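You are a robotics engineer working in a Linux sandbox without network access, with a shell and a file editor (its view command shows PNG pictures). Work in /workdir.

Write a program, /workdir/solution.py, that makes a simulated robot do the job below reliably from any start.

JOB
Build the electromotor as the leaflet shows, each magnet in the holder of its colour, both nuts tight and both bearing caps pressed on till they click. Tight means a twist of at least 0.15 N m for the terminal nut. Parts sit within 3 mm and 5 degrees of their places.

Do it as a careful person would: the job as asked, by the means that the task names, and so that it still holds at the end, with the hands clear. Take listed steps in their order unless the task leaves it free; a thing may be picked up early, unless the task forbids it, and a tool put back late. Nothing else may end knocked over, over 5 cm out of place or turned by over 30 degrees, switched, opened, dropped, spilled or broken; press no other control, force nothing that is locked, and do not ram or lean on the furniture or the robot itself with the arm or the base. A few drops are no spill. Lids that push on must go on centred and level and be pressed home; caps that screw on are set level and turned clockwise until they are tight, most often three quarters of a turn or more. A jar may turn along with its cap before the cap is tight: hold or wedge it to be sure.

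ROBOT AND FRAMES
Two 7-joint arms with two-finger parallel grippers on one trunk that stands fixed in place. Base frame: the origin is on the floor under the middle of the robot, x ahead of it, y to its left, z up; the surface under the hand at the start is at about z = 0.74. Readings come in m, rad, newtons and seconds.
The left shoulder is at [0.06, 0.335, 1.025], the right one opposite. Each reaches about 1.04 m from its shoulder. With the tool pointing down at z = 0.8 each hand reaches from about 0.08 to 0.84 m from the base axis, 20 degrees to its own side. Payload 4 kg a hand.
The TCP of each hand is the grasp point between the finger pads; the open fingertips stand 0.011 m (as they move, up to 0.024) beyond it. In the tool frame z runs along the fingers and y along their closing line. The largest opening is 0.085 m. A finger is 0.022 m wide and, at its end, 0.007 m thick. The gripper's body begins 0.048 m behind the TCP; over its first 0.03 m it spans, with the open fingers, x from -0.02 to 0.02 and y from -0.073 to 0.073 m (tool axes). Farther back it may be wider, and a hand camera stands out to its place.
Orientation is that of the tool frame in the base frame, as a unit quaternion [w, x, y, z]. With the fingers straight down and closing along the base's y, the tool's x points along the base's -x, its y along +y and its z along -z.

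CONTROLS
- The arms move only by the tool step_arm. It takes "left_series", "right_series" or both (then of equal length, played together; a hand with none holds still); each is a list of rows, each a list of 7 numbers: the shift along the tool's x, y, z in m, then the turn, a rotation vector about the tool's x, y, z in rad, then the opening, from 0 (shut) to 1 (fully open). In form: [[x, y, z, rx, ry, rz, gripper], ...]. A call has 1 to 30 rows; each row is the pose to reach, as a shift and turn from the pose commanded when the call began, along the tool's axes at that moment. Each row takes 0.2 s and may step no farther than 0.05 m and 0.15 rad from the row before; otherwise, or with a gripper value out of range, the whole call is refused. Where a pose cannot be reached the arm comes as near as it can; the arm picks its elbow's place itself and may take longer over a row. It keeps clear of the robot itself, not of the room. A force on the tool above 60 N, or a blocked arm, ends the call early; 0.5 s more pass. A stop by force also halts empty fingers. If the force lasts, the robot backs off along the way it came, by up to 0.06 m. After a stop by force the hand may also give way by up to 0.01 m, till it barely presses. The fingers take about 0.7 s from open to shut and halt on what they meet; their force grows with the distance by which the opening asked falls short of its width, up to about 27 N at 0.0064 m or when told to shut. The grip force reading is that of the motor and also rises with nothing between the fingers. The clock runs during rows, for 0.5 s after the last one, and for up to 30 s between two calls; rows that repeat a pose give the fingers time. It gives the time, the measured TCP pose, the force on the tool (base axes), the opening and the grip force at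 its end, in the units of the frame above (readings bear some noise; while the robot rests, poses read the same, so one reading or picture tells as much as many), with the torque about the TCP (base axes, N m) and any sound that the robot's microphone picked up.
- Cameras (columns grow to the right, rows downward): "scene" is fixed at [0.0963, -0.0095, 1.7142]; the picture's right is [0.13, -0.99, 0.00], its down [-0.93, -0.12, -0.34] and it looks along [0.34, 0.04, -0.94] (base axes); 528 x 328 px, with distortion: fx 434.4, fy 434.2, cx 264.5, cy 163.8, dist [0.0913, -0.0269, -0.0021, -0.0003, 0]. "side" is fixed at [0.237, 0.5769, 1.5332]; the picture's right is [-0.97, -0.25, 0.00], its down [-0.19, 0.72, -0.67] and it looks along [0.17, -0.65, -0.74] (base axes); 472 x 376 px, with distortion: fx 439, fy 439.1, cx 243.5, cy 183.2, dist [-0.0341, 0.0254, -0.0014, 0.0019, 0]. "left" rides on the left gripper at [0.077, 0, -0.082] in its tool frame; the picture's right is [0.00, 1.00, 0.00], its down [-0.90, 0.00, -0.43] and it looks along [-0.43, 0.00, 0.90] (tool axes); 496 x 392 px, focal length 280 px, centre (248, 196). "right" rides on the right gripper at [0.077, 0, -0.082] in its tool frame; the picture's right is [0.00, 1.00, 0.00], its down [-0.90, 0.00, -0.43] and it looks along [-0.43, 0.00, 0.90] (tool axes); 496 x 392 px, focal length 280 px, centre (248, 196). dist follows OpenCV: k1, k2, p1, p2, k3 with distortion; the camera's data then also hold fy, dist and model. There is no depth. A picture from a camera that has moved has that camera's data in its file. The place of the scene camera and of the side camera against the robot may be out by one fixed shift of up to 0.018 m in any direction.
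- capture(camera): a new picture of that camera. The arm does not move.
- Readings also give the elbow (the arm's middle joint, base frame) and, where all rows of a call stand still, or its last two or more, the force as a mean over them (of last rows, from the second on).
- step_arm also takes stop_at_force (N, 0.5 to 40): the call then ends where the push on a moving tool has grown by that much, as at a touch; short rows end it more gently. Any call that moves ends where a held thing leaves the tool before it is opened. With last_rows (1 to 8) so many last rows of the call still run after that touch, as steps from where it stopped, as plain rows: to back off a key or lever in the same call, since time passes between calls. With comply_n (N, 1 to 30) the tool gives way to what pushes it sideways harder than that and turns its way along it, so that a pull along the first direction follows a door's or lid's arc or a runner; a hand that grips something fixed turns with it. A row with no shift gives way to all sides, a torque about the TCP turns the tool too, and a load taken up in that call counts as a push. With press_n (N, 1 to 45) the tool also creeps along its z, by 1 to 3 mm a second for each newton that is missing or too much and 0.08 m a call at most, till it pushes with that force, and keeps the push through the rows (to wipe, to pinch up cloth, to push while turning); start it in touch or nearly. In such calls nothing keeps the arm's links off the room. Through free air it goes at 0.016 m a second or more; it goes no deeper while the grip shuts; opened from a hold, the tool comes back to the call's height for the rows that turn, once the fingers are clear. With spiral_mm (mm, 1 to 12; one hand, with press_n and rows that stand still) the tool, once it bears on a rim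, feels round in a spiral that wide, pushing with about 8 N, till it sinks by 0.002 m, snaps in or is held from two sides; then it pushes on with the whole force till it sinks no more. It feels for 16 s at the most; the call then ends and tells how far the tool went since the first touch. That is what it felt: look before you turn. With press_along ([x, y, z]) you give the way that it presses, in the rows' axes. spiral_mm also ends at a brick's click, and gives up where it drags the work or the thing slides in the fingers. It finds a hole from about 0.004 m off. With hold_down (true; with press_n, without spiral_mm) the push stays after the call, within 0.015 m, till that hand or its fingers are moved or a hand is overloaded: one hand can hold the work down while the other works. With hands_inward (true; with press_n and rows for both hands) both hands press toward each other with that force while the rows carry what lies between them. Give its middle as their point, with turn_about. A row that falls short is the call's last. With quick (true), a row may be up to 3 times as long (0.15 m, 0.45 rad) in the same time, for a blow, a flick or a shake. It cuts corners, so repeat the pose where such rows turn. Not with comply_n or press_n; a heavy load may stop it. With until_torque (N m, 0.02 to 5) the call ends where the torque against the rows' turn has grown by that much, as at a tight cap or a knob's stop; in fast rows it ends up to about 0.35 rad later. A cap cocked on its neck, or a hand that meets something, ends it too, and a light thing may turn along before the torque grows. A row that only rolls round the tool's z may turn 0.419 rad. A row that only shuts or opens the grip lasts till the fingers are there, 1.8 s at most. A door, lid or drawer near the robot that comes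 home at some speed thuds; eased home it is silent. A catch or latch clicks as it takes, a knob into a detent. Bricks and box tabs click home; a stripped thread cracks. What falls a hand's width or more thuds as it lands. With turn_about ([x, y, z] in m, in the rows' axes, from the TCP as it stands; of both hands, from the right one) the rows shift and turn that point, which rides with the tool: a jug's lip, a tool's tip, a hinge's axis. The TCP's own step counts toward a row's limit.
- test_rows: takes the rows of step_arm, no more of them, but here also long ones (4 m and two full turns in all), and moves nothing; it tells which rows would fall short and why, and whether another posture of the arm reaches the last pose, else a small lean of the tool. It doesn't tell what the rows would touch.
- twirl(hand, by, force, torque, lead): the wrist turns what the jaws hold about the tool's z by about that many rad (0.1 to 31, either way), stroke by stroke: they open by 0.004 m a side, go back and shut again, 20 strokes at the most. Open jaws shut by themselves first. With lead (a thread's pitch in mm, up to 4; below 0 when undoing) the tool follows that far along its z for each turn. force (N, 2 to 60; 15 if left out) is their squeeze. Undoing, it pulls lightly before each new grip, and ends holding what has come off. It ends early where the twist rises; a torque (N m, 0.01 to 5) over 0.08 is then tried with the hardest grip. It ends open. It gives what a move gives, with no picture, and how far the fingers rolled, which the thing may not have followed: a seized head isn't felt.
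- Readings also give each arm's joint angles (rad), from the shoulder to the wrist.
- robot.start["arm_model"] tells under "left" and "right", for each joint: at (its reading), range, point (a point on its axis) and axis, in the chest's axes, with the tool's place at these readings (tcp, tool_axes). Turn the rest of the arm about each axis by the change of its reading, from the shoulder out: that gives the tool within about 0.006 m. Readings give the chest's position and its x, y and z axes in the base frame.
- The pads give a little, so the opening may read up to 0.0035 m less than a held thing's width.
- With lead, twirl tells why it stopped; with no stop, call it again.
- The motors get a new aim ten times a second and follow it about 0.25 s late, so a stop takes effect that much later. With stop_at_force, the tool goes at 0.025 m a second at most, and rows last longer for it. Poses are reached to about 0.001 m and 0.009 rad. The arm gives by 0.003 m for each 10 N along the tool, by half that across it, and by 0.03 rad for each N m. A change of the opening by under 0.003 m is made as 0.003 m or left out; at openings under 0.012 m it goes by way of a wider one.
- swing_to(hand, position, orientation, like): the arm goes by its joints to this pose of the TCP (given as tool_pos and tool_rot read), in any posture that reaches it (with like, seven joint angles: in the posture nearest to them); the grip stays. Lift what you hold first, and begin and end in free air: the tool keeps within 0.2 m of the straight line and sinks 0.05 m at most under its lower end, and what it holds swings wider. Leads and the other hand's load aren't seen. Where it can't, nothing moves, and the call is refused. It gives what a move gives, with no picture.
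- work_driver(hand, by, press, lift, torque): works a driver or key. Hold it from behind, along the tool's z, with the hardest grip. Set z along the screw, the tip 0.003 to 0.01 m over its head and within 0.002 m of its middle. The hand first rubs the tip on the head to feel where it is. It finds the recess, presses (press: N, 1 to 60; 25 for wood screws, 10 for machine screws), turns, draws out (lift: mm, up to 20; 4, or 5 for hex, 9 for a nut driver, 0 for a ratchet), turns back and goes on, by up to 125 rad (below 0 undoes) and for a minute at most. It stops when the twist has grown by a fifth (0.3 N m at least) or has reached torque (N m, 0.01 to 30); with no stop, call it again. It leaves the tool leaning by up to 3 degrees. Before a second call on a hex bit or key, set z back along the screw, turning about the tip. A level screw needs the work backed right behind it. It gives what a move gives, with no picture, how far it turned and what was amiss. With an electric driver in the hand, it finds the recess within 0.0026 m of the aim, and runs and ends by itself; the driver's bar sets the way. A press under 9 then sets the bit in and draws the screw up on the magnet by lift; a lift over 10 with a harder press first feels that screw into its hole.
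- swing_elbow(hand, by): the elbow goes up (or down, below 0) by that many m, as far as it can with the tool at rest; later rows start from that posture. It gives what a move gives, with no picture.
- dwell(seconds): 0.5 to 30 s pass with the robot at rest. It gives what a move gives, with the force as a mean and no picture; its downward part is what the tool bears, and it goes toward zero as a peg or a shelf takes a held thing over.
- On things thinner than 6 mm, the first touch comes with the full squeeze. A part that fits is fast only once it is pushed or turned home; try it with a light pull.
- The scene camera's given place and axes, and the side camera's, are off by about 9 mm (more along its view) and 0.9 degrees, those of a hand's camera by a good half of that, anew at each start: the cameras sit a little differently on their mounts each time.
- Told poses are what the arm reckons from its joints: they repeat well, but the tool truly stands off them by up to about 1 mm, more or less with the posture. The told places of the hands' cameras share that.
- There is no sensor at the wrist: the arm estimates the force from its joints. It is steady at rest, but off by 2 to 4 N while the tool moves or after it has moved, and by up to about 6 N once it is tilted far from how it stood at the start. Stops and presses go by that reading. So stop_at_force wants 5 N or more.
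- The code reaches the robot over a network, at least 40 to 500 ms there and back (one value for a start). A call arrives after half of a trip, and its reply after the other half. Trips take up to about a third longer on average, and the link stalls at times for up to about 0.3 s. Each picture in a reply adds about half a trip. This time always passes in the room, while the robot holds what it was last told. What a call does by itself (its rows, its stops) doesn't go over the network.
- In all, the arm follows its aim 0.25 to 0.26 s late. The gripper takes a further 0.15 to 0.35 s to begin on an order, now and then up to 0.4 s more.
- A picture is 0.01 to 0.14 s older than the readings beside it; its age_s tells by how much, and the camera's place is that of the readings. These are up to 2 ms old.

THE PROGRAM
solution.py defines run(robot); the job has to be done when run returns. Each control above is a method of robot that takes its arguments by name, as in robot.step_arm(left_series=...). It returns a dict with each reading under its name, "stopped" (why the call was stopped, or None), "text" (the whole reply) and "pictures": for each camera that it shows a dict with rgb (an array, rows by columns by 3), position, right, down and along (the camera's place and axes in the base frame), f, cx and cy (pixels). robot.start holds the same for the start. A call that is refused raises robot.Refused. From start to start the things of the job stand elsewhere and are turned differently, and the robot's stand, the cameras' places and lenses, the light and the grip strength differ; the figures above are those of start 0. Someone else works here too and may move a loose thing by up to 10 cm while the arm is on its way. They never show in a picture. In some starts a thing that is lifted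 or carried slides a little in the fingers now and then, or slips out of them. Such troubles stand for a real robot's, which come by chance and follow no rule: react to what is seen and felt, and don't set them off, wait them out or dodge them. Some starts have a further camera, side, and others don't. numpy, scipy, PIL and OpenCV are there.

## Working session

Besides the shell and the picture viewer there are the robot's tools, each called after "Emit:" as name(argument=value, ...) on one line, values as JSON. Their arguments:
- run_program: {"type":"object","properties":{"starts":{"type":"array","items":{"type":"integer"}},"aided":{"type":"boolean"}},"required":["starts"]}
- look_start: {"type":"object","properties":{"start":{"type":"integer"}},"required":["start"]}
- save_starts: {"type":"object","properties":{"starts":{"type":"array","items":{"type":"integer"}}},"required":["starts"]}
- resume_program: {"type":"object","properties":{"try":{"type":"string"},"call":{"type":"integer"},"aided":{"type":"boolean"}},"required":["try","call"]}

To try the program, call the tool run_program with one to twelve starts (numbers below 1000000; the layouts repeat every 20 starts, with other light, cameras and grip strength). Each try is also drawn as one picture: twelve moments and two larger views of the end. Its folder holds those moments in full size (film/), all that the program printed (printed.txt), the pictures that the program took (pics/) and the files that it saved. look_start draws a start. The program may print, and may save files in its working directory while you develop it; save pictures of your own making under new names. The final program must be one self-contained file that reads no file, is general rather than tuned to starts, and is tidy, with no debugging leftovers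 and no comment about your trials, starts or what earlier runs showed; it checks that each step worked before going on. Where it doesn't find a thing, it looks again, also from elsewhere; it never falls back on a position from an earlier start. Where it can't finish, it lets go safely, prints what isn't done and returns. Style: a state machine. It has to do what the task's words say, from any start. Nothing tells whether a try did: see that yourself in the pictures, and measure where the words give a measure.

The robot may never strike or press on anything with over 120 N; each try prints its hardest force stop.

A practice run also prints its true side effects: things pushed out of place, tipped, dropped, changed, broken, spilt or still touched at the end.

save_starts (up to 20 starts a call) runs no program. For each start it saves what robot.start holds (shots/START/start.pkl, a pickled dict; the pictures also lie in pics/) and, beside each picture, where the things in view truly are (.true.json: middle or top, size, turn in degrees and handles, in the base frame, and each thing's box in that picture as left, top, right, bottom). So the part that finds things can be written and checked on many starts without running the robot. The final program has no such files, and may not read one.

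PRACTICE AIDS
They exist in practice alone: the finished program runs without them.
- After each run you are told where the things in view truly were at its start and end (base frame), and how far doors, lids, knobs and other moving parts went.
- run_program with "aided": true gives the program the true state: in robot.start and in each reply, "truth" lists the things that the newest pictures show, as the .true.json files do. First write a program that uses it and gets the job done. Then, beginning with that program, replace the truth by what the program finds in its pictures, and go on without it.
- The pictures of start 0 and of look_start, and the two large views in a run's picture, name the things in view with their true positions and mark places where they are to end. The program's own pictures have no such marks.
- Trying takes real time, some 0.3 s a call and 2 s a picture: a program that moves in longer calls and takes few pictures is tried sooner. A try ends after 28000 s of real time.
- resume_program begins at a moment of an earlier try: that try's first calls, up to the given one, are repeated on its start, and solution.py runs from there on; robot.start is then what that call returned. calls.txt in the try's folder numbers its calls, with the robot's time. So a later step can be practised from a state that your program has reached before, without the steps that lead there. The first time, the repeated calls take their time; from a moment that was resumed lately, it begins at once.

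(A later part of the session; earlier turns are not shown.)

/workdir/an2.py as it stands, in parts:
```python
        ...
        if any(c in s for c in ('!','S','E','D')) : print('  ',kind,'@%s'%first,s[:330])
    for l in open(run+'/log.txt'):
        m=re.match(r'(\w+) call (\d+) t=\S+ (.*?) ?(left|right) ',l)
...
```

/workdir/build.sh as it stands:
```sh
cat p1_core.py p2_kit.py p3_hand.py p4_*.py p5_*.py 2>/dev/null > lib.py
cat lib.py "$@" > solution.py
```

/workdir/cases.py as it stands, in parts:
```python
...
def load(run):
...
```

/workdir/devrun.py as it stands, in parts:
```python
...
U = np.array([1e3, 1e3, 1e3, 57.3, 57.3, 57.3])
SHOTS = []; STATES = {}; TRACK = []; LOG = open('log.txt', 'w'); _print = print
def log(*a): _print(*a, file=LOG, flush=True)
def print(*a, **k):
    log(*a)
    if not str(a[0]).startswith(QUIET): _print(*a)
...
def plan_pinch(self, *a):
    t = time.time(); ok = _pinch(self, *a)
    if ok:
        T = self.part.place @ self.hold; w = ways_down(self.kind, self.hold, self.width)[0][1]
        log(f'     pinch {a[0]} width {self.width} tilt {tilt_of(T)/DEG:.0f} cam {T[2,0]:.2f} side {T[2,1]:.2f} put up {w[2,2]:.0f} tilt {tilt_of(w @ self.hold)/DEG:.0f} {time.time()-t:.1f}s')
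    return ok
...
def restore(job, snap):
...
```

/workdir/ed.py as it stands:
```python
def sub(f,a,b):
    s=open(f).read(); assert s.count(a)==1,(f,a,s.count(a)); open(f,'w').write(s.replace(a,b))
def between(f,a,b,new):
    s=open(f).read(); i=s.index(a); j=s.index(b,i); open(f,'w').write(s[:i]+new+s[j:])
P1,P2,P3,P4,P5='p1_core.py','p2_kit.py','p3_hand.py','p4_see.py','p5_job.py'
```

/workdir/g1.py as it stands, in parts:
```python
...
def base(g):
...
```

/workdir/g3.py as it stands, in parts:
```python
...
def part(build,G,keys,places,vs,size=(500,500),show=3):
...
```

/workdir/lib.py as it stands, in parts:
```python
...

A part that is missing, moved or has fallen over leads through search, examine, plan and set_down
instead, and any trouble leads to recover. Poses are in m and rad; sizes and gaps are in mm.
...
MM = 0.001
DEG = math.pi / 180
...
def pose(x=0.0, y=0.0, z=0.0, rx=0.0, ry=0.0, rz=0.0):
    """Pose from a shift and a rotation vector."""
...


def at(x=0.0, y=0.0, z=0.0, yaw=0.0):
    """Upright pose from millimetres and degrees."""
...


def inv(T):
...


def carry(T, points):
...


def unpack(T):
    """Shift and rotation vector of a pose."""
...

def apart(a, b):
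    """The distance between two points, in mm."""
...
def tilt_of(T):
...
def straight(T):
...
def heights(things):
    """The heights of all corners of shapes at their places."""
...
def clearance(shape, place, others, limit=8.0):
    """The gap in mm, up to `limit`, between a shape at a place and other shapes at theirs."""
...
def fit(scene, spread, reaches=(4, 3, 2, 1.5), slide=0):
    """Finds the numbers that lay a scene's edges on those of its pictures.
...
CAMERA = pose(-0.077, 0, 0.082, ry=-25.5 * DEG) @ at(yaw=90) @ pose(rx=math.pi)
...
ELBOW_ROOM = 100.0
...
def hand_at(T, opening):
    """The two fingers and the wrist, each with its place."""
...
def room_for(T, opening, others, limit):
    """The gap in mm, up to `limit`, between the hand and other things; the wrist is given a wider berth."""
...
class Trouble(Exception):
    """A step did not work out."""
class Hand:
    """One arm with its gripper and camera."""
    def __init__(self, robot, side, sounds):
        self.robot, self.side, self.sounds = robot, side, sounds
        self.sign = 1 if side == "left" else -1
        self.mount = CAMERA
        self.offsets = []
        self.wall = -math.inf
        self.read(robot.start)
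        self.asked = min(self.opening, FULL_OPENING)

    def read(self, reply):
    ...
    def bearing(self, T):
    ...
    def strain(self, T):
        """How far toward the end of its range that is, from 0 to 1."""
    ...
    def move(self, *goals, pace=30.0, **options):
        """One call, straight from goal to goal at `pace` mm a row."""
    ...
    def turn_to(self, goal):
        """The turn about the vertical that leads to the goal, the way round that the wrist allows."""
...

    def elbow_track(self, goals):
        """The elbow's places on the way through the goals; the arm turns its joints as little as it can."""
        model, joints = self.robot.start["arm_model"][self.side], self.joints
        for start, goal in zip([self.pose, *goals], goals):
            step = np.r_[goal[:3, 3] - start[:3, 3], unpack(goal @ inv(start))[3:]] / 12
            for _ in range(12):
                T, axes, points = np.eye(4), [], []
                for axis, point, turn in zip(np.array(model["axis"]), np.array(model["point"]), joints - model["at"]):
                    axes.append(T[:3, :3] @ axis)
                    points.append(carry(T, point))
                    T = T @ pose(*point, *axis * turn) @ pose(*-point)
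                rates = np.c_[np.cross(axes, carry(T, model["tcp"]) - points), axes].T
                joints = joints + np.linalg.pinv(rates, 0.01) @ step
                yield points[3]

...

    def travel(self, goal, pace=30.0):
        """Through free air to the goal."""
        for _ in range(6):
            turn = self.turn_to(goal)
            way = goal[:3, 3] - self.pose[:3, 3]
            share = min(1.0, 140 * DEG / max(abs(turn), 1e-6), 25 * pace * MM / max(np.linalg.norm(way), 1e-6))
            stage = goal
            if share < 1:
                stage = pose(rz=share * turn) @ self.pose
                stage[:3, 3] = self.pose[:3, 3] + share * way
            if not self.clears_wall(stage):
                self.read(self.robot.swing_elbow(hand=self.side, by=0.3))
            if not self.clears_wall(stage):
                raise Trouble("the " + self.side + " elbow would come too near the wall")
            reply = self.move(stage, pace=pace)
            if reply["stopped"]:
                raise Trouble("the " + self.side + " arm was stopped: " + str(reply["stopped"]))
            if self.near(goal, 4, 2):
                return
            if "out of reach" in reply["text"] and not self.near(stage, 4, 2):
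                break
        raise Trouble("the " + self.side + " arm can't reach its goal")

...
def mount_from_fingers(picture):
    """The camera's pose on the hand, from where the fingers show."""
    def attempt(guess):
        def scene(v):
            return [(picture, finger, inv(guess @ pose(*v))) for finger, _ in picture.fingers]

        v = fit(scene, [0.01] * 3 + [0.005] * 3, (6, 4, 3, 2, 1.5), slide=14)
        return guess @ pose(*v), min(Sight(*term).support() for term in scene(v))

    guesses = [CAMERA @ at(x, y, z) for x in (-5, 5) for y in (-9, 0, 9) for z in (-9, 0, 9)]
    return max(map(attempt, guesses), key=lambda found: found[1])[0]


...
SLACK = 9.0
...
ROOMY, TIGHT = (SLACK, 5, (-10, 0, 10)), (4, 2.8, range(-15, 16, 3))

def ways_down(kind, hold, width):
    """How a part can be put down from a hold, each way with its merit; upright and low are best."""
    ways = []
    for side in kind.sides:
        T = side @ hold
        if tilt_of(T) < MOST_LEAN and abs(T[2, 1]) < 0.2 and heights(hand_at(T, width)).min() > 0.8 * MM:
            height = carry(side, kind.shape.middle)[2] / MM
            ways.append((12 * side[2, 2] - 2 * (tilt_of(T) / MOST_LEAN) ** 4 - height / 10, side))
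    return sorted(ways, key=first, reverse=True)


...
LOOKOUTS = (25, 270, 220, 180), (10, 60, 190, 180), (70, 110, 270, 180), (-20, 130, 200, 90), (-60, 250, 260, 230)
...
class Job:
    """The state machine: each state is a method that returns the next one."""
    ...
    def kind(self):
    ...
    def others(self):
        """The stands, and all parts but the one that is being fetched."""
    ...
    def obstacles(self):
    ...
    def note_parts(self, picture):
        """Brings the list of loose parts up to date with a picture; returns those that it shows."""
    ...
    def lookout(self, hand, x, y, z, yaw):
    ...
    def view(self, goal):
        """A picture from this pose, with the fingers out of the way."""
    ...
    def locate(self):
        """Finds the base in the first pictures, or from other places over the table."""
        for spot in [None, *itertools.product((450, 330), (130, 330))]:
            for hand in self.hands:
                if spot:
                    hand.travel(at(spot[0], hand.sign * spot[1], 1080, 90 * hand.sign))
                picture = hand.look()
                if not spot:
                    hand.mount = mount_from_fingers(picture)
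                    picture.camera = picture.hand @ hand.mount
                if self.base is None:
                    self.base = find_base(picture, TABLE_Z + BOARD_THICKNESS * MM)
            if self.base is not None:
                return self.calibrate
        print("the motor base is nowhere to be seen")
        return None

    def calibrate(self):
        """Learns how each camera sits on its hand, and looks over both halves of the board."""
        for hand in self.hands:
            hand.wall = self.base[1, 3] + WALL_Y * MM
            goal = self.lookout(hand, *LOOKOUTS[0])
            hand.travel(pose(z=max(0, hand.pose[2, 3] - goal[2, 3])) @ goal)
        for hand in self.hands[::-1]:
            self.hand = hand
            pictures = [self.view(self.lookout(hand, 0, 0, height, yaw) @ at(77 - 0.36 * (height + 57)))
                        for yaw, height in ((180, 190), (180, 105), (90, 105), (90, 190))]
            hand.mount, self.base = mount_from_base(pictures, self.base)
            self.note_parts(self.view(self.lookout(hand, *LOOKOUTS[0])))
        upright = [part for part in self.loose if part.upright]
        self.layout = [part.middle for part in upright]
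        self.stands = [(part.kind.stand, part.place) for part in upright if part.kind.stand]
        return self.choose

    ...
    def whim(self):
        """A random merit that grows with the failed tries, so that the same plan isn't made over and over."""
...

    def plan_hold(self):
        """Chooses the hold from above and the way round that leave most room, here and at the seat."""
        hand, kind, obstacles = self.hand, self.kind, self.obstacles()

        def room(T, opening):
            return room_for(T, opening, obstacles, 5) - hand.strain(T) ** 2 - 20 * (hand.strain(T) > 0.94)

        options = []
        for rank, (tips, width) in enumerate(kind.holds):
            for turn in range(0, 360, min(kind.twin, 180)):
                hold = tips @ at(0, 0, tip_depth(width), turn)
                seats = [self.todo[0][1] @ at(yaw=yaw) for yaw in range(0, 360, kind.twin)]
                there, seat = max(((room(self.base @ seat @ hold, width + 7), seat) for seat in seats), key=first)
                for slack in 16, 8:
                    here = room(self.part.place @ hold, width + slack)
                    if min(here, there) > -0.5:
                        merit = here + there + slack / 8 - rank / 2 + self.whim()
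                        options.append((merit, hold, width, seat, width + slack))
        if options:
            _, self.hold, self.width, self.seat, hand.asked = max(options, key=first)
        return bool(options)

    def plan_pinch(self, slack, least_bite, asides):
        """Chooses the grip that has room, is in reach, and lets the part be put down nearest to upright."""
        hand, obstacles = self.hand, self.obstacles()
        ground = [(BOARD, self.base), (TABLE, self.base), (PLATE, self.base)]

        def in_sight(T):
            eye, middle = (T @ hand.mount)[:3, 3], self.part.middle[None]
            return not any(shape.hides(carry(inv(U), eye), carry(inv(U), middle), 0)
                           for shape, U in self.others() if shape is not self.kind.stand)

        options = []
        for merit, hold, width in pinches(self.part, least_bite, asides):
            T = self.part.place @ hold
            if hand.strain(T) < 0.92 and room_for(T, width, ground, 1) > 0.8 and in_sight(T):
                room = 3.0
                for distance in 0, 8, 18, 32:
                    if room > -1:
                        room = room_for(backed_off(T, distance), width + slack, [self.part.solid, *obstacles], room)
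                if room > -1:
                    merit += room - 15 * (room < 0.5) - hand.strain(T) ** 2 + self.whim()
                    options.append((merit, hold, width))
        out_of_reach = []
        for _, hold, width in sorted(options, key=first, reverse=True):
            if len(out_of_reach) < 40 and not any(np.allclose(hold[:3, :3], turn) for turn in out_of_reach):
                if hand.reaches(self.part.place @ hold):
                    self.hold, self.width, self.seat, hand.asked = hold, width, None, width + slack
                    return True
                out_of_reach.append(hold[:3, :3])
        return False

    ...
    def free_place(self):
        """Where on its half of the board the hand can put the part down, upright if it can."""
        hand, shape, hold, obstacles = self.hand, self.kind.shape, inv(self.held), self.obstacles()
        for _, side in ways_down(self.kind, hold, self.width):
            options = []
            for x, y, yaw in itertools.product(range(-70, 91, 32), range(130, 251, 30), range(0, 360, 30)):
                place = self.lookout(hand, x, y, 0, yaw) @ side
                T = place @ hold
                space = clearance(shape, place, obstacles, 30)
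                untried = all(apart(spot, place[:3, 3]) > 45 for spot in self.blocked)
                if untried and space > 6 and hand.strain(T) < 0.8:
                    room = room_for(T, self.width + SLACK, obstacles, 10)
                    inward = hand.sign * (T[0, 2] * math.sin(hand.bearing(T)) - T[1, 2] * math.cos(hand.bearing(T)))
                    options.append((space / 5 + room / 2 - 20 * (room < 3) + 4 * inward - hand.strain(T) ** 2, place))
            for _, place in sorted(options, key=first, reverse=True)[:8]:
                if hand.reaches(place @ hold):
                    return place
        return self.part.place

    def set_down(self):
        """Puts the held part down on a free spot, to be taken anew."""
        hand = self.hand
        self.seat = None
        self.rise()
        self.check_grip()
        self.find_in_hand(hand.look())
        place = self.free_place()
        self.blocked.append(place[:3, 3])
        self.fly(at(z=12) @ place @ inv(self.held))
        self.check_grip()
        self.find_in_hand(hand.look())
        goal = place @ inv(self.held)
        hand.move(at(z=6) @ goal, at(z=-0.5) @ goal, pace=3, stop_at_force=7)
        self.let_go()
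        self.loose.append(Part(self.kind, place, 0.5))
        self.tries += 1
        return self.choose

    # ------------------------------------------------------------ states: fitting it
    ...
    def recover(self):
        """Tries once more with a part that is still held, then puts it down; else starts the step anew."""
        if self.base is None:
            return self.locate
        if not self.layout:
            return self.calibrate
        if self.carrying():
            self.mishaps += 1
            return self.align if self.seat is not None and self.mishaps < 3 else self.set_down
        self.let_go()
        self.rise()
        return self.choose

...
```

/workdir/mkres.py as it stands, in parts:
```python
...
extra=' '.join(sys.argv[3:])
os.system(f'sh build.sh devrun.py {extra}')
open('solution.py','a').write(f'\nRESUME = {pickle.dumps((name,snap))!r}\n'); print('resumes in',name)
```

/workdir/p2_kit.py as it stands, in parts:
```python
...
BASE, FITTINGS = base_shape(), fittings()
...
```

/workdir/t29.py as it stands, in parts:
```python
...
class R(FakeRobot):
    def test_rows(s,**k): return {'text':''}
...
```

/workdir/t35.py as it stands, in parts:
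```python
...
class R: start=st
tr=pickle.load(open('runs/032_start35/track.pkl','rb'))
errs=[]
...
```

```bash
cd /workdir && python3 - <<'E'
from ed import *
T='p4_turn.py'
sub(P3,"v = fit(scene, [0.01] * 3 + [0.005] * 3, (6, 4, 3, 2, 1.5), slide=14)","v = fit(scene, [0.02] * 3 + [0.005] * 3, (6, 4, 3, 2, 1.5), slide=24)")
sub(P3,"for x in (-5, 5) for y in (-9, 0, 9) for z in (-9, 0, 9)]","for x in (-9, 0, 9) for y in (-12, -4, 4, 12) for z in range(-28, 29, 8)]")
between(P3,"    def elbow_track(","    def travel(",'''    def track(self, goals):
        """The joints and the elbow on the way through the goals; the arm turns its joints as little as it can."""
        joints = self.joints
        for start, goal in zip([self.pose, *goals], goals):
            step = np.r_[goal[:3, 3] - start[:3, 3], unpack(goal @ inv(start))[3:]] / 12
            for _ in range(12):
                T, axes, points = np.eye(4), [], []
                for axis, point, turn in zip(self.model["axis"], self.model["point"], joints - self.model["at"]):
                    axes.append(T[:3, :3] @ axis)
                    points.append(carry(T, point))
                    T = T @ pose(*point, *axis * turn) @ pose(*-point)
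                rates = np.c_[np.cross(axes, carry(T, self.model["tcp"]) - points), axes].T
                joints = joints + np.linalg.pinv(rates, 0.01) @ step
                yield joints, points[3]

    def clears_wall(self, *goals):
        now, *later = (elbow[1] for _, elbow in self.track(goals))
        return min(later) > min(self.wall + ELBOW_ROOM * MM, now - 10 * MM)

    def at_ease(self, *goals):
        """Whether the arm stays off the wall, and from folding shut or straightening its wrist, where it swerves."""
        folded = self.model["range"][3, 1] - 6 * DEG
        return self.clears_wall(*goals) and all(joints[3] < folded and joints[5] * np.sign(self.joints[5]) > 8 * DEG
                                                for joints, _ in self.track(goals))

    def reaches(self, goal):
        """Whether the upright hand can turn and go over the goal, lean as it does, and come down to it."""
        over = pose(z=self.pose[2, 3] - goal[2, 3]) @ goal
        midway = pose(rz=self.turn_to(straight(over)) / 2) @ self.pose
        midway[:3, 3] = (self.pose[:3, 3] + over[:3, 3]) / 2
        way = midway, straight(over), over, goal
        rows = self.rows([inv(self.pose) @ T for T in way], [self.asked] * 4)
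        return self.at_ease(*way) and "fall short" not in self.robot.test_rows(**rows)["text"]

''')
sub(P3,"        self.mount = CAMERA\n","""        self.model = {name: np.array(entry) for name, entry in robot.start["arm_model"][side].items()}
        self.mount = CAMERA
""")
sub(P5,'''        for hand in self.hands[::-1]:
            self.hand = hand
''','''        self.loose, levels = [], []
        for hand in self.hands[::-1]:
            self.hand = hand
''')
sub(P5,'''            self.note_parts(self.view(self.lookout(hand, *LOOKOUTS[0])))
''','''            levels.append(self.base[2, 3] / MM)
            self.note_parts(self.view(self.lookout(hand, *LOOKOUTS[0])))
        if np.ptp(levels) > 2.5 + self.tries:
            raise Trouble("the two cameras disagree on the height of the base")
''')
sub(P5,'''        if self.base is None:
            return self.locate
        if not self.layout:
            return self.calibrate
''','''        if not self.layout:
            return self.locate
''')
sub(P5,'''    def plan_hold(self):''','''    def takes_it_alone(self, T, width):
        """Whether fingers that shut on the part in this pose clamp nothing else with it."""
        return room_for(T, width - 4, self.obstacles(), 0) > -1

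    def plan_hold(self):''')
sub(P5,"                    if min(here, there) > -0.5:\n","                    if min(here, there) > -0.5 and self.takes_it_alone(self.part.place @ hold, width):\n")
sub(P5,"                if room > -1:\n                    merit +=","                if room > -1 and self.takes_it_alone(T, width):\n                    merit +=")
sub(T,'''def ways_down(kind, hold, width):
    """How a part can be put down from a hold, each way with its merit; upright and low are best."""''','''def ways_down(kind, hold, width, gap=0.8):
    """How a part can be put down from a hold, the fingers `gap` mm over the top; upright and low have most merit."""''')
sub(T,".min() > 0.8 * MM:",".min() > gap * MM:")
sub(P5,'''        for _, side in ways_down(self.kind, hold, self.width):
''','''        for _, side in ways_down(self.kind, hold, self.width, -3):
''')
sub(P5,'''            for _, place in sorted(options, key=first, reverse=True)[:8]:''','''            for _, place in sorted(options, key=first, reverse=True)[:30]:''')
sub(P5,'''        goal = place @ inv(self.held)
        hand.move(at(z=6) @ goal, at(z=-0.5) @ goal, pace=3, stop_at_force=7)
''','''        goal = place @ inv(self.held)
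        sunk = heights([(self.kind.shape, place)]).min() - heights(hand_at(goal, self.width)).min()
        goal = at(z=max(sunk / MM + 0.5, -0.5)) @ goal
        if not hand.at_ease(goal):
            raise Trouble("the arm can't put the " + self.kind.name + " down here")
        hand.move(at(z=6.5) @ goal, goal, pace=3, stop_at_force=7)
''')
sub('devrun.py',"w = ways_down(self.kind, self.hold, self.width)[0][1]","w = ways_down(self.kind, self.hold, self.width)[0][1]")
E
sh build.sh devrun.py x4.py; awk 'length>118 {print FILENAME":"FNR": "length": "$0}' lib.py; cat t29.py; cat mkres.py; python3 -c "
import pickle,numpy as np
for i in range(20):
    s=pickle.load(open(f'shots/{i}/start.pkl','rb')); print(i,[np.round(s[h+'_joint angles'],1)[[1,3,5]].tolist() for h in ('left','right')],end='; ')"
```

```text
# planner on examine cases
from cases import *
import time
from t23 import setup
C=cases(*os.environ.get('RUNS','027').split())
class R(FakeRobot):
    def test_rows(s,**k): return {'text':''}
E=pickle.load(open('runs/027_start12/shots.pkl','rb'))
for n in map(int,sys.argv[1:]):
    c=C[n]; j,ctr,P=setup(c); k=j.kind
    part=solve(P,k,j.part.middle,j.base,j.others(),[j.base@j.todo[0][1]])
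    j.loose=[p for p in j.loose if p is not j.part]+[part]; j.part=part; j.chance=np.random.default_rng(0)
    j.hand=Hand(R(dict(E[94]['reply'],pictures={})),'left',[]); j.hand.mount=E[94]['mount']
    for a in ROOMY,TIGHT:
        t=time.time(); ok=j.plan_pinch(*a)
        if ok:
            T=part.place@j.hold; w=ways_down(k,j.hold,j.width)[0][1]
            print(n,a,f's{part.score:.2f} w{j.width} lean {tilt_of(T)/DEG:.0f} room {room_for(T,j.width+a[0],j.obstacles(),5):.1f} up {w[2,2]:.0f} {time.time()-t:.0f}s'); break
        print(n,a,'none',f'{time.time()-t:.0f}s')
# python3 mkres.py run call [extra.py]: solution.py that resumes the job's state at that call
import sys,pickle,os
S=pickle.load(open(f'runs/{sys.argv[1]}/states.pkl','rb')); name,snap=S[int(sys.argv[2])]
extra=' '.join(sys.argv[3:])
os.system(f'sh build.sh devrun.py {extra}')
open('solution.py','a').write(f'\nRESUME = {pickle.dumps((name,snap))!r}\n'); print('resumes in',name)
0 [[0.2, 1.5, 1.5], [0.6, 1.5, 1.4]]; 1 [[0.3, 1.4, 1.4], [0.6, 1.6, 1.6]]; 2 [[0.2, 1.5, 1.4], [0.6, 1.5, 1.6]]; 3 [[0.4, 1.4, 1.4], [0.6, 1.5, 1.4]]; 4 [[0.3, 1.6, 1.3], [0.4, 1.4, 1.4]]; 5 [[0.4, 1.5, 1.4], [0.6, 1.5, 1.4]]; 6 [[0.3, 1.4, 1.5], [0.5, 1.4, 1.4]]; 7 [[0.4, 1.4, 1.4], [0.6, 1.5, 1.5]]; 8 [[0.7, 1.5, 1.4], [0.3, 1.4, 1.4]]; 9 [[0.2, 1.5, 1.4], [0.5, 1.4, 1.4]]; 10 [[0.4, 1.4, 1.4], [0.3, 1.5, 1.4]]; 11 [[0.4, 1.5, 1.5], [0.4, 1.4, 1.3]]; 12 [[0.6, 1.5, 1.7], [0.4, 1.3, 1.4]]; 13 [[0.4, 1.5, 1.3], [0.3, 1.5, 1.4]]; 14 [[0.3, 1.5, 1.4], [0.3, 1.4, 1.6]]; 15 [[-0.8, 1.7, 1.6], [0.4, 1.3, 1.5]]; 16 [[0.4, 1.6, 1.2], [0.5, 1.4, 1.4]]; 17 [[0.3, 1.4, 1.5], [0.3, 1.6, 1.2]]; 18 [[0.4, 1.3, 1.5], [0.6, 1.6, 1.6]]; 19 [[0.5, 1.3, 1.4], [0.3, 1.6, 1.4]]; 
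```

```bash
cd /workdir && python3 - <<'E'
from ed import *
between(P5,"    def free_place(self):","    def set_down(self):",'''    def free_place(self):
        """Where on its half of the board the hand can put the part down: upright if it can, and leaning inward."""
        hand, hold, obstacles = self.hand, inv(self.held), self.obstacles()

        def rated(place):
            T, space = place @ hold, clearance(self.kind.shape, place, obstacles, 30)
            if space < 6 or hand.strain(T) > 0.8 or any(apart(spot, place[:3, 3]) < 45 for spot in self.blocked):
                return -math.inf, place
            room = room_for(T, self.width + SLACK, obstacles, 10)
            inward = hand.sign * (T[0, 2] * math.sin(hand.bearing(T)) - T[1, 2] * math.cos(hand.bearing(T)))
            return space / 5 + room / 2 - 20 * (room < 3) + 4 * inward - hand.strain(T) ** 2, place

        spots = list(itertools.product(range(-70, 91, 32), range(130, 251, 30)))
        for _, side in ways_down(self.kind, hold, self.width, -3):
            options = []
            for yaw in range(0, 360, 30):
                options += sorted((rated(self.lookout(hand, x, y, 0, yaw) @ side) for x, y in spots), key=first)[-3:]
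            for merit, place in sorted(options, key=first, reverse=True):
                if merit > -math.inf and hand.reaches(place @ hold):
                    return place
        return self.part.place

''')
E
sh build.sh devrun.py x4.py; cat > t39.py <<'E'
# planner on saved 'plan' / 'set_down' states:  t39.py RUNPREFIX [call]
import sys,glob,pickle,os,time,numpy as np
src=open('lib.py').read()+open('devrun.py').read().replace("open('log.txt', 'w')","open('/dev/null','w')")
exec(src)
for d in sorted(glob.glob(f'runs/{sys.argv[1]}*')):
    ST=pickle.load(open(d+'/states.pkl','rb')); TR=pickle.load(open(d+'/track.pkl','rb'))
    st=pickle.load(open(f"shots/{int(d.split('start')[1])%20}/start.pkl",'rb'))
    class R:
        start=st; n=0; t=0; Refused=KeyError
        def test_rows(s,**k): s.n+=1; return {'text':''}
    calls=[int(l.split()[2]) for l in open(d+'/log.txt') if l.startswith('plan call')]
    for n in calls:
        if len(sys.argv)>2 and n!=int(sys.argv[2]): continue
        JOB=j=Job(R()); restore(j,ST[n][1]); r=[t for t in TR if t[0]<=n][-1][3]
        for h in j.hands: h.read({**r,'text':''})
        t=time.time(); how='hold' if j.part.upright and j.plan_hold() else 'roomy' if j.plan_pinch(*ROOMY) else 'tight' if j.plan_pinch(*TIGHT) else 'NONE'
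        out=f"{d[5:]} {n} {j.kind.name} {(carry(inv(j.base),j.part.middle)/MM).round()} t{tilt_of(j.part.place)/DEG:.0f} {how}"
        if how in('roomy','tight'):
            T=j.part.place@j.hold; w=ways_down(j.kind,j.hold,j.width)[0][1]
            j.held=inv(j.hold); j.loose.remove(j.part); j.blocked=[]; pl=j.free_place()
            out+=f" w{j.width} lean {T[:2,2]} closed {room_for(T,j.width-4,j.others(),5):.1f} up {w[2,2]:.0f} -> up {pl[2,2]:.0f} lean {(pl@j.hold)[:2,2]}"+(' FALLBACK' if pl is j.part.place else '')
        _print(out,f'{time.time()-t:.0f}s')
E
python3 t39.py 033 2>&1 | grep -v "hold [0-9]"; for r in 55 71 76 77 84 92; do grep -h "pinch" runs/033_start$r/log.txt | awk '{printf "%s/%s/%s ", $4,$6,$13}'; echo; done
```

```text
033_start55 85 bearing post [   1. -105.   15.] t112 roomy w24.0 lean [-0.01 -0.21] closed 5.0 up 0 -> up -0 lean [-0.08  0.15] 7s
033_start55 111 bearing post [  27. -249.    7.] t90 roomy w24.0 lean [ 0.32 -0.56] closed 5.0 up 1 -> up 1 lean [-0.66  0.38] 6s
033_start55 138 bearing post [ -50. -129.    6.] t90 roomy w24.0 lean [-0.  0.] closed 4.8 up 0 -> up 0 lean [ 0. -0.] 4s
033_start55 160 bearing post [  26. -250.    7.] t90 roomy w24.0 lean [-0.32  0.56] closed 1.5 up 1 -> up 1 lean [-0.38  0.66] 6s
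033_start55 209 bearing post [ 71. 117.  10.] t80 roomy w24.0 lean [-0.14 -0.63] closed 5.0 up 1 -> up 1 lean [ 0.   -0.64] 6s
033_start55 325 brush holder [  12. -131.    8.] t90 roomy w12.0 lean [-0.15 -0.09] closed 5.0 up 0 -> up 0 lean [-0.15  0.09] 8s
033_start55 349 brush holder [  -5. -190.    8.] t90 roomy w45.3 lean [-0. -0.] closed 5.0 up 0 -> up 0 lean [ 0. -0.] 13s
033_start71 49 bearing post [ -55. -127.    7.] t90 roomy w24.0 lean [-0.76  0.06] closed 2.0 up 1 -> up 1 lean [-0.56  0.32] 4s
033_start71 159 brush holder [ 15. -48.  49.] t37 roomy w15.8 lean [ 0.16 -0.38] closed 3.2 up 1 -> up 1 lean [-0.32  0.56] 11s
033_start71 374 armature [  60. -121.   20.] t7 roomy w37.8 lean [0.02 0.05] closed 5.0 up 1 -> up 1 lean [0.   0.17] 9s
033_start71 473 bearing cap [  4. 163.   9.] t90 roomy w29.2 lean [0.13 0.63] closed 5.0 up 1 -> up 1 lean [-0.38 -0.66] 9s
033_start71 499 bearing cap [-70. 190.   8.] t180 roomy w17.0 lean [ 0.56 -0.32] closed 5.0 up 0 -> up -0 lean [-0.38 -0.66] 6s
033_start71 525 bearing cap [-74. 153.  16.] t90 roomy w17.0 lean [0.4  0.65] closed 5.0 up 1 -> up 1 lean [-0.32 -0.56] 14s
033_start71 589 red magnet [-110.  -25.    6.] t90 roomy w30.0 lean [-0.36 -0.68] closed 5.0 up 1 -> up 1 lean [-0.32 -0.56] 8s
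033_start71 665 blue magnet [23. 11. 62.] t25 roomy w30.0 lean [-0.08 -0.08] closed -0.4 up 1 -> up 1 lean [ 0.   -0.34] 17s
033_start76 64 bearing post [-24. 202.   6.] t90 roomy w24.0 lean [-0.28 -0.19] closed 4.4 up 0 -> up -0 lean [-0.17 -0.3 ] 3s
033_start76 90 bearing post [-70. 190.   6.] t90 roomy w24.0 lean [0.38 0.66] closed 5.0 up 1 -> up 1 lean [-0.32 -0.56] 4s
033_start76 189 terminal nut [-41. -63.  22.] t0 roomy w23.3 lean [0. 0.] closed 5.0 up 1 -> up 1 lean [0. 0.] 13s
033_start76 440 blue magnet [94. 89.  5.] t90 roomy w30.0 lean [ 0.26 -0.59] closed 5.0 up 1 -> up 1 lean [-0.38 -0.66] 5s
033_start76 474 blue magnet [-38. 190.   5.] t90 roomy w30.0 lean [-0.39 -0.66] closed 5.0 up 1 -> up 1 lean [-0.   -0.64] 6s
033_start77 64 bearing post [-76. 106.   6.] t90 tight w24.0 lean [-0.17 -0.02] closed 5.0 up 0 -> up -0 lean [ 0.09 -0.15] 8s
033_start77 96 bearing post [-69. 250.   6.] t90 roomy w24.0 lean [-0.   -0.64] closed 5.0 up 1 -> up 1 lean [-0.38 -0.67] 4s
033_start84 105 brush holder [ 23. -41.  53.] t20 roomy w15.8 lean [ 0.35 -0.09] closed 5.0 up 1 -> up 1 lean [-0.32  0.56] 9s
033_start84 216 terminal nut [ -29. -202.    8.] t180 roomy w23.3 lean [ 0.18 -0.62] closed 5.0 up 0 -> up -0 lean [-0.38  0.67] 10s
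033_start84 242 terminal nut [  32. -216.   12.] t90 roomy w23.4 lean [ 0.32 -0.56] closed 3.2 up 1 -> up 1 lean [-0.38  0.67] 10s
033_start92 50 bearing post [ 34. -20.  23.] t90 roomy w24.0 lean [0.49 0.12] closed 5.0 up 0 -> up -0 lean [-0.  -0.5] 3s
033_start92 77 bearing post [-70. 160.   7.] t90 roomy w24.0 lean [-0.01  0.64] closed 5.0 up 1 -> up 1 lean [-0.38 -0.66] 4s
033_start92 213 terminal nut [ -25. -205.    8.] t180 roomy w23.4 lean [ 0.42 -0.49] closed 5.0 up 0 -> up 0 lean [-0.38  0.66] 11s
033_start92 239 terminal nut [  27. -250.   12.] t90 roomy w23.4 lean [ 0.31 -0.56] closed 4.1 up 1 -> up 1 lean [-0.38  0.66] 9s
033_start92 415 bearing cap [-22.  69.  32.] t90 roomy w17.0 lean [-0.12  0.12] closed 5.0 up 0 -> up 0 lean [-0.09 -0.15] 9s
033_start92 441 bearing cap [-71. 189.  16.] t90 roomy w17.0 lean [-0.35 -0.68] closed 5.0 up 1 -> up 1 lean [-0.33 -0.55] 11s
24.0/12/0 24.0/40/1 24.0/0/0 24.0/40/1 24.0/30/1 12.0/10/0 45.3/50/1 
24.0/50/1 15.8/24/1 37.8/3/1 29.2/40/1 17.0/40/0 17.0/50/1 30.0/50/1 30.0/7/1 
24.0/40/0 24.0/50/1 23.3/0/1 30.0/40/1 30.0/50/1 
24.0/20/0 24.0/40/1 
15.8/21/1 23.3/40/0 23.4/40/1 
24.0/30/0 24.0/40/1 23.4/40/0 23.4/40/1 17.0/10/0 17.0/50/1 
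```

```bash
cd /workdir && cat > t40.py <<'E'
import pickle,numpy as np
from lib import *
BY={1:(.47,-.065),15:(.42,.135),10:(.52,-.015),0:(.42,.035)}
TR=pickle.load(open('runs/032_start35/track.pkl','rb'))
for side,sg in (('right',-1),('left',1)):
  for lay,(bx,by) in BY.items():
    st=pickle.load(open(f'shots/{lay}/start.pkl','rb'))
    class R: start=st
    h=Hand(R,side,[]); h.wall=by-.7; q0,p0=h.joints,h.pose
    row=[]
    for x,y in ((-70,130),(-70,250),(26,190),(90,130),(90,250)):
        s=''
        for d in range(0,360,30):   # lean direction from the bearing, + = inward
            ok=0
            for cam in (0,180):
                h.joints,h.pose=q0,p0
                P=pose(bx+x*MM,by+sg*y*MM,.87); b=h.bearing(P)
                T=P@pose(rz=b-sg*d*DEG)@pose(ry=50*DEG)@at(yaw=cam); G=pose(z=-.08)@T
                mid=pose(rz=h.turn_to(straight(T))/2)@h.pose; mid[:3,3]=(h.pose[:3,3]+T[:3,3])/2
                way=mid,straight(T),T,G
                J=np.array([j for j,_ in h.track(way)])
                if h.at_ease(*way) and J[:,5].max()<2.0 and abs(J[:,6]).max()<3.0 and abs(J[:,1]).max()<2.15 and h.strain(T)<.92: ok+=1
            s+='.12'[ok]
        row.append(s)
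    print(side,lay,' '.join(row))
E
python3 t40.py
```

```text
right 1 12221...1222 12221...1112 ..222...1222 ..2221..222. ..2221..112.
right 15 .2222...2222 12221...1222 ..222..1222. ..222..1221. ..222..1222.
right 10 .2222...2222 11222...1222 ..2221..222. ...221.122.. ..222...222.
right 0 12221...1222 1222....1122 12222...1122 ..2221..122. ..222...112.
left 1 .2222...2222 12221...2222 ..222..1222. ..222..1221. ..222..1222.
left 15 1211.....222 1211.....222 11221...2222 ..222...2221 ..222...2221
left 10 .2222...2222 11222...2222 ..2221..222. ...221..22.. ..2221..222.
left 0 12221...1222 1122.....222 12222...2222 ..222..1222. .1222...2222
```

```bash
cd /workdir && python3 - <<'E'
from ed import *
between(P5,"    def takes_it_alone(self","    def plan_hold(self):",'''    def room_to_shut(self, T, width):
        """The room in mm between fingers that shut on the part in this pose and what they must not clamp with it."""
        return room_for(T, width - 4, [*self.others(), *((fitting, self.base) for fitting in FITTINGS)], 6) - 1

''')
sub(P5,"""                for slack in 16, 8:
                    here = room(self.part.place @ hold, width + slack)
                    if min(here, there) > -0.5 and self.takes_it_alone(self.part.place @ hold, width):
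""","""                for slack in 16, 8:
                    here = room(self.part.place @ hold, width + slack)
                    if min(here, there, self.room_to_shut(self.part.place @ hold, width)) > -0.5:
""")
sub(P5,"                if room > -1 and self.takes_it_alone(T, width):\n","                if room > -1:\n")
sub(P5,"                room = 3.0\n","                room = min(self.room_to_shut(T, width), 3)\n")
sub(P5,'''        """Where on its half of the board the hand can put the part down: upright if it can, and leaning inward."""
''','''        """Where on its half of the board the hand can put the part down, upright if it can.

        The hand had best lean inward, and so had the part if it is to be taken and turned once more.
        """
''')
sub(P5,'''            inward = hand.sign * (T[0, 2] * math.sin(hand.bearing(T)) - T[1, 2] * math.cos(hand.bearing(T)))
            return space / 5 + room / 2 - 20 * (room < 3) + 4 * inward - hand.strain(T) ** 2, place
''','''            inward = -hand.sign * (pose(rz=-hand.bearing(T)) @ (T + place))[1, 2]
            return space / 5 + room / 2 - 20 * (room < 3) + 4 * inward - hand.strain(T) ** 2 + self.whim(), place
''')
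E
sh build.sh devrun.py x4.py; sed -i 's/-> up {pl\[2,2\]:.0f}/-> up {pl[:3,2].round(1)}/' t39.py; python3 t39.py 033_start[57][51] 2>&1 ; python3 t39.py 033_start92 415
```

```text
033_start55 55 bearing post [-80. 234.  23.] t0 hold 0s
033_start55 85 bearing post [   1. -105.   15.] t112 roomy w24.0 lean [-0.01 -0.21] closed 5.0 up 0 -> up [-0.5  0.9  0. ] lean [ 0.09 -0.15] 5s
033_start55 111 bearing post [  27. -249.    7.] t90 roomy w24.0 lean [ 0.32 -0.56] closed 5.0 up 1 -> up [ 0. -0.  1.] lean [-0.66  0.38] 5s
033_start55 138 bearing post [ -50. -129.    6.] t90 roomy w24.0 lean [-0.  0.] closed 4.8 up 0 -> up [-0.5  0.9  0. ] lean [ 0. -0.] 3s
033_start55 160 bearing post [  26. -250.    7.] t90 roomy w24.0 lean [-0.32  0.56] closed 1.7 up 1 -> up [ 0. -0.  1.] lean [-0.38  0.66] 5s
033_start55 187 bearing post [  26. -250.   24.] t0 hold 0s
033_start55 209 bearing post [ 71. 117.  10.] t80 roomy w24.0 lean [-0.14 -0.63] closed 5.0 up 1 -> up [ 0. -0.  1.] lean [ 0.   -0.64] 5s
033_start55 242 bearing post [-70. 248.  23.] t0 hold 0s
033_start55 279 brush holder [-29. -82.  42.] t0 hold 0s
033_start55 325 brush holder [  12. -131.    8.] t90 roomy w12.0 lean [-0.15 -0.09] closed 5.0 up 0 -> up [-1.  0.  0.] lean [0.   0.17] 7s
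033_start55 349 brush holder [  -5. -190.    8.] t90 roomy w45.3 lean [-0. -0.] closed 5.0 up 0 -> up [-0.9  0.5  0. ] lean [ 0. -0.] 10s
033_start71 49 bearing post [ -55. -127.    7.] t90 roomy w24.0 lean [-0.64  0.05] closed 5.0 up 1 -> up [ 0. -0.  1.] lean [-0.38  0.66] 4s
033_start71 76 bearing post [-79. 235.  24.] t0 hold 0s
033_start71 100 bearing post [  26. -249.   25.] t0 hold 0s
033_start71 159 brush holder [ 15. -48.  49.] t37 roomy w15.8 lean [ 0.16 -0.38] closed 3.2 up 1 -> up [ 0. -0.  1.] lean [-0.32  0.56] 7s
033_start71 185 brush holder [ -38. -189.   25.] t0 hold 0s
033_start71 222 terminal nut [ -37. -113.    7.] t0 hold 1s
033_start71 241 terminal nut [ -84. -139.    7.] t0 hold 1s
033_start71 307 terminal nut [ -88. -265.    7.] t0 hold 1s
033_start71 374 armature [  60. -121.   20.] t7 roomy w37.8 lean [0.02 0.05] closed 5.0 up 1 -> up [ 0. -0.  1.] lean [0.   0.17] 8s
033_start71 398 armature [  21. -221.   19.] t0 hold 0s
033_start71 435 bearing cap [ -9. 136.   7.] t0 hold 0s
033_start71 473 bearing cap [  4. 163.   9.] t90 roomy w29.2 lean [0.13 0.63] closed 5.0 up 1 -> up [ 0. -0.  1.] lean [-0.38 -0.66] 8s
033_start71 499 bearing cap [-70. 190.   8.] t180 roomy w17.0 lean [ 0.56 -0.32] closed 5.0 up 0 -> up [-0. -1. -0.] lean [0.   0.77] 5s
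033_start71 525 bearing cap [-74. 153.  16.] t90 roomy w17.0 lean [0.4  0.65] closed 5.0 up 1 -> up [ 0. -0.  1.] lean [-0.32 -0.56] 13s
033_start71 551 bearing cap [-71. 159.   7.] t0 hold 0s
033_start71 589 red magnet [-110.  -25.    6.] t90 roomy w30.0 lean [-0.36 -0.68] closed 5.0 up 1 -> up [ 0. -0.  1.] lean [-0.32 -0.56] 7s
033_start71 617 red magnet [-72. 155.  21.] t0 hold 0s
033_start71 665 blue magnet [23. 11. 62.] t25 roomy w30.0 lean [-0.25 -0.08] closed 4.6 up 1 -> up [ 0. -0.  1.] lean [ 0.   -0.17] 14s
033_start71 696 blue magnet [-39. 191.  20.] t0 hold 0s
033_start92 415 bearing cap [-22.  69.  32.] t90 roomy w17.0 lean [-0.12  0.12] closed 5.0 up 0 -> up [-0. -1.  0.] lean [-0.    0.17] 7s
```

```bash
cd /workdir
cp p5_job.py p5_job.v7.bak
```

```text
(no output)
```

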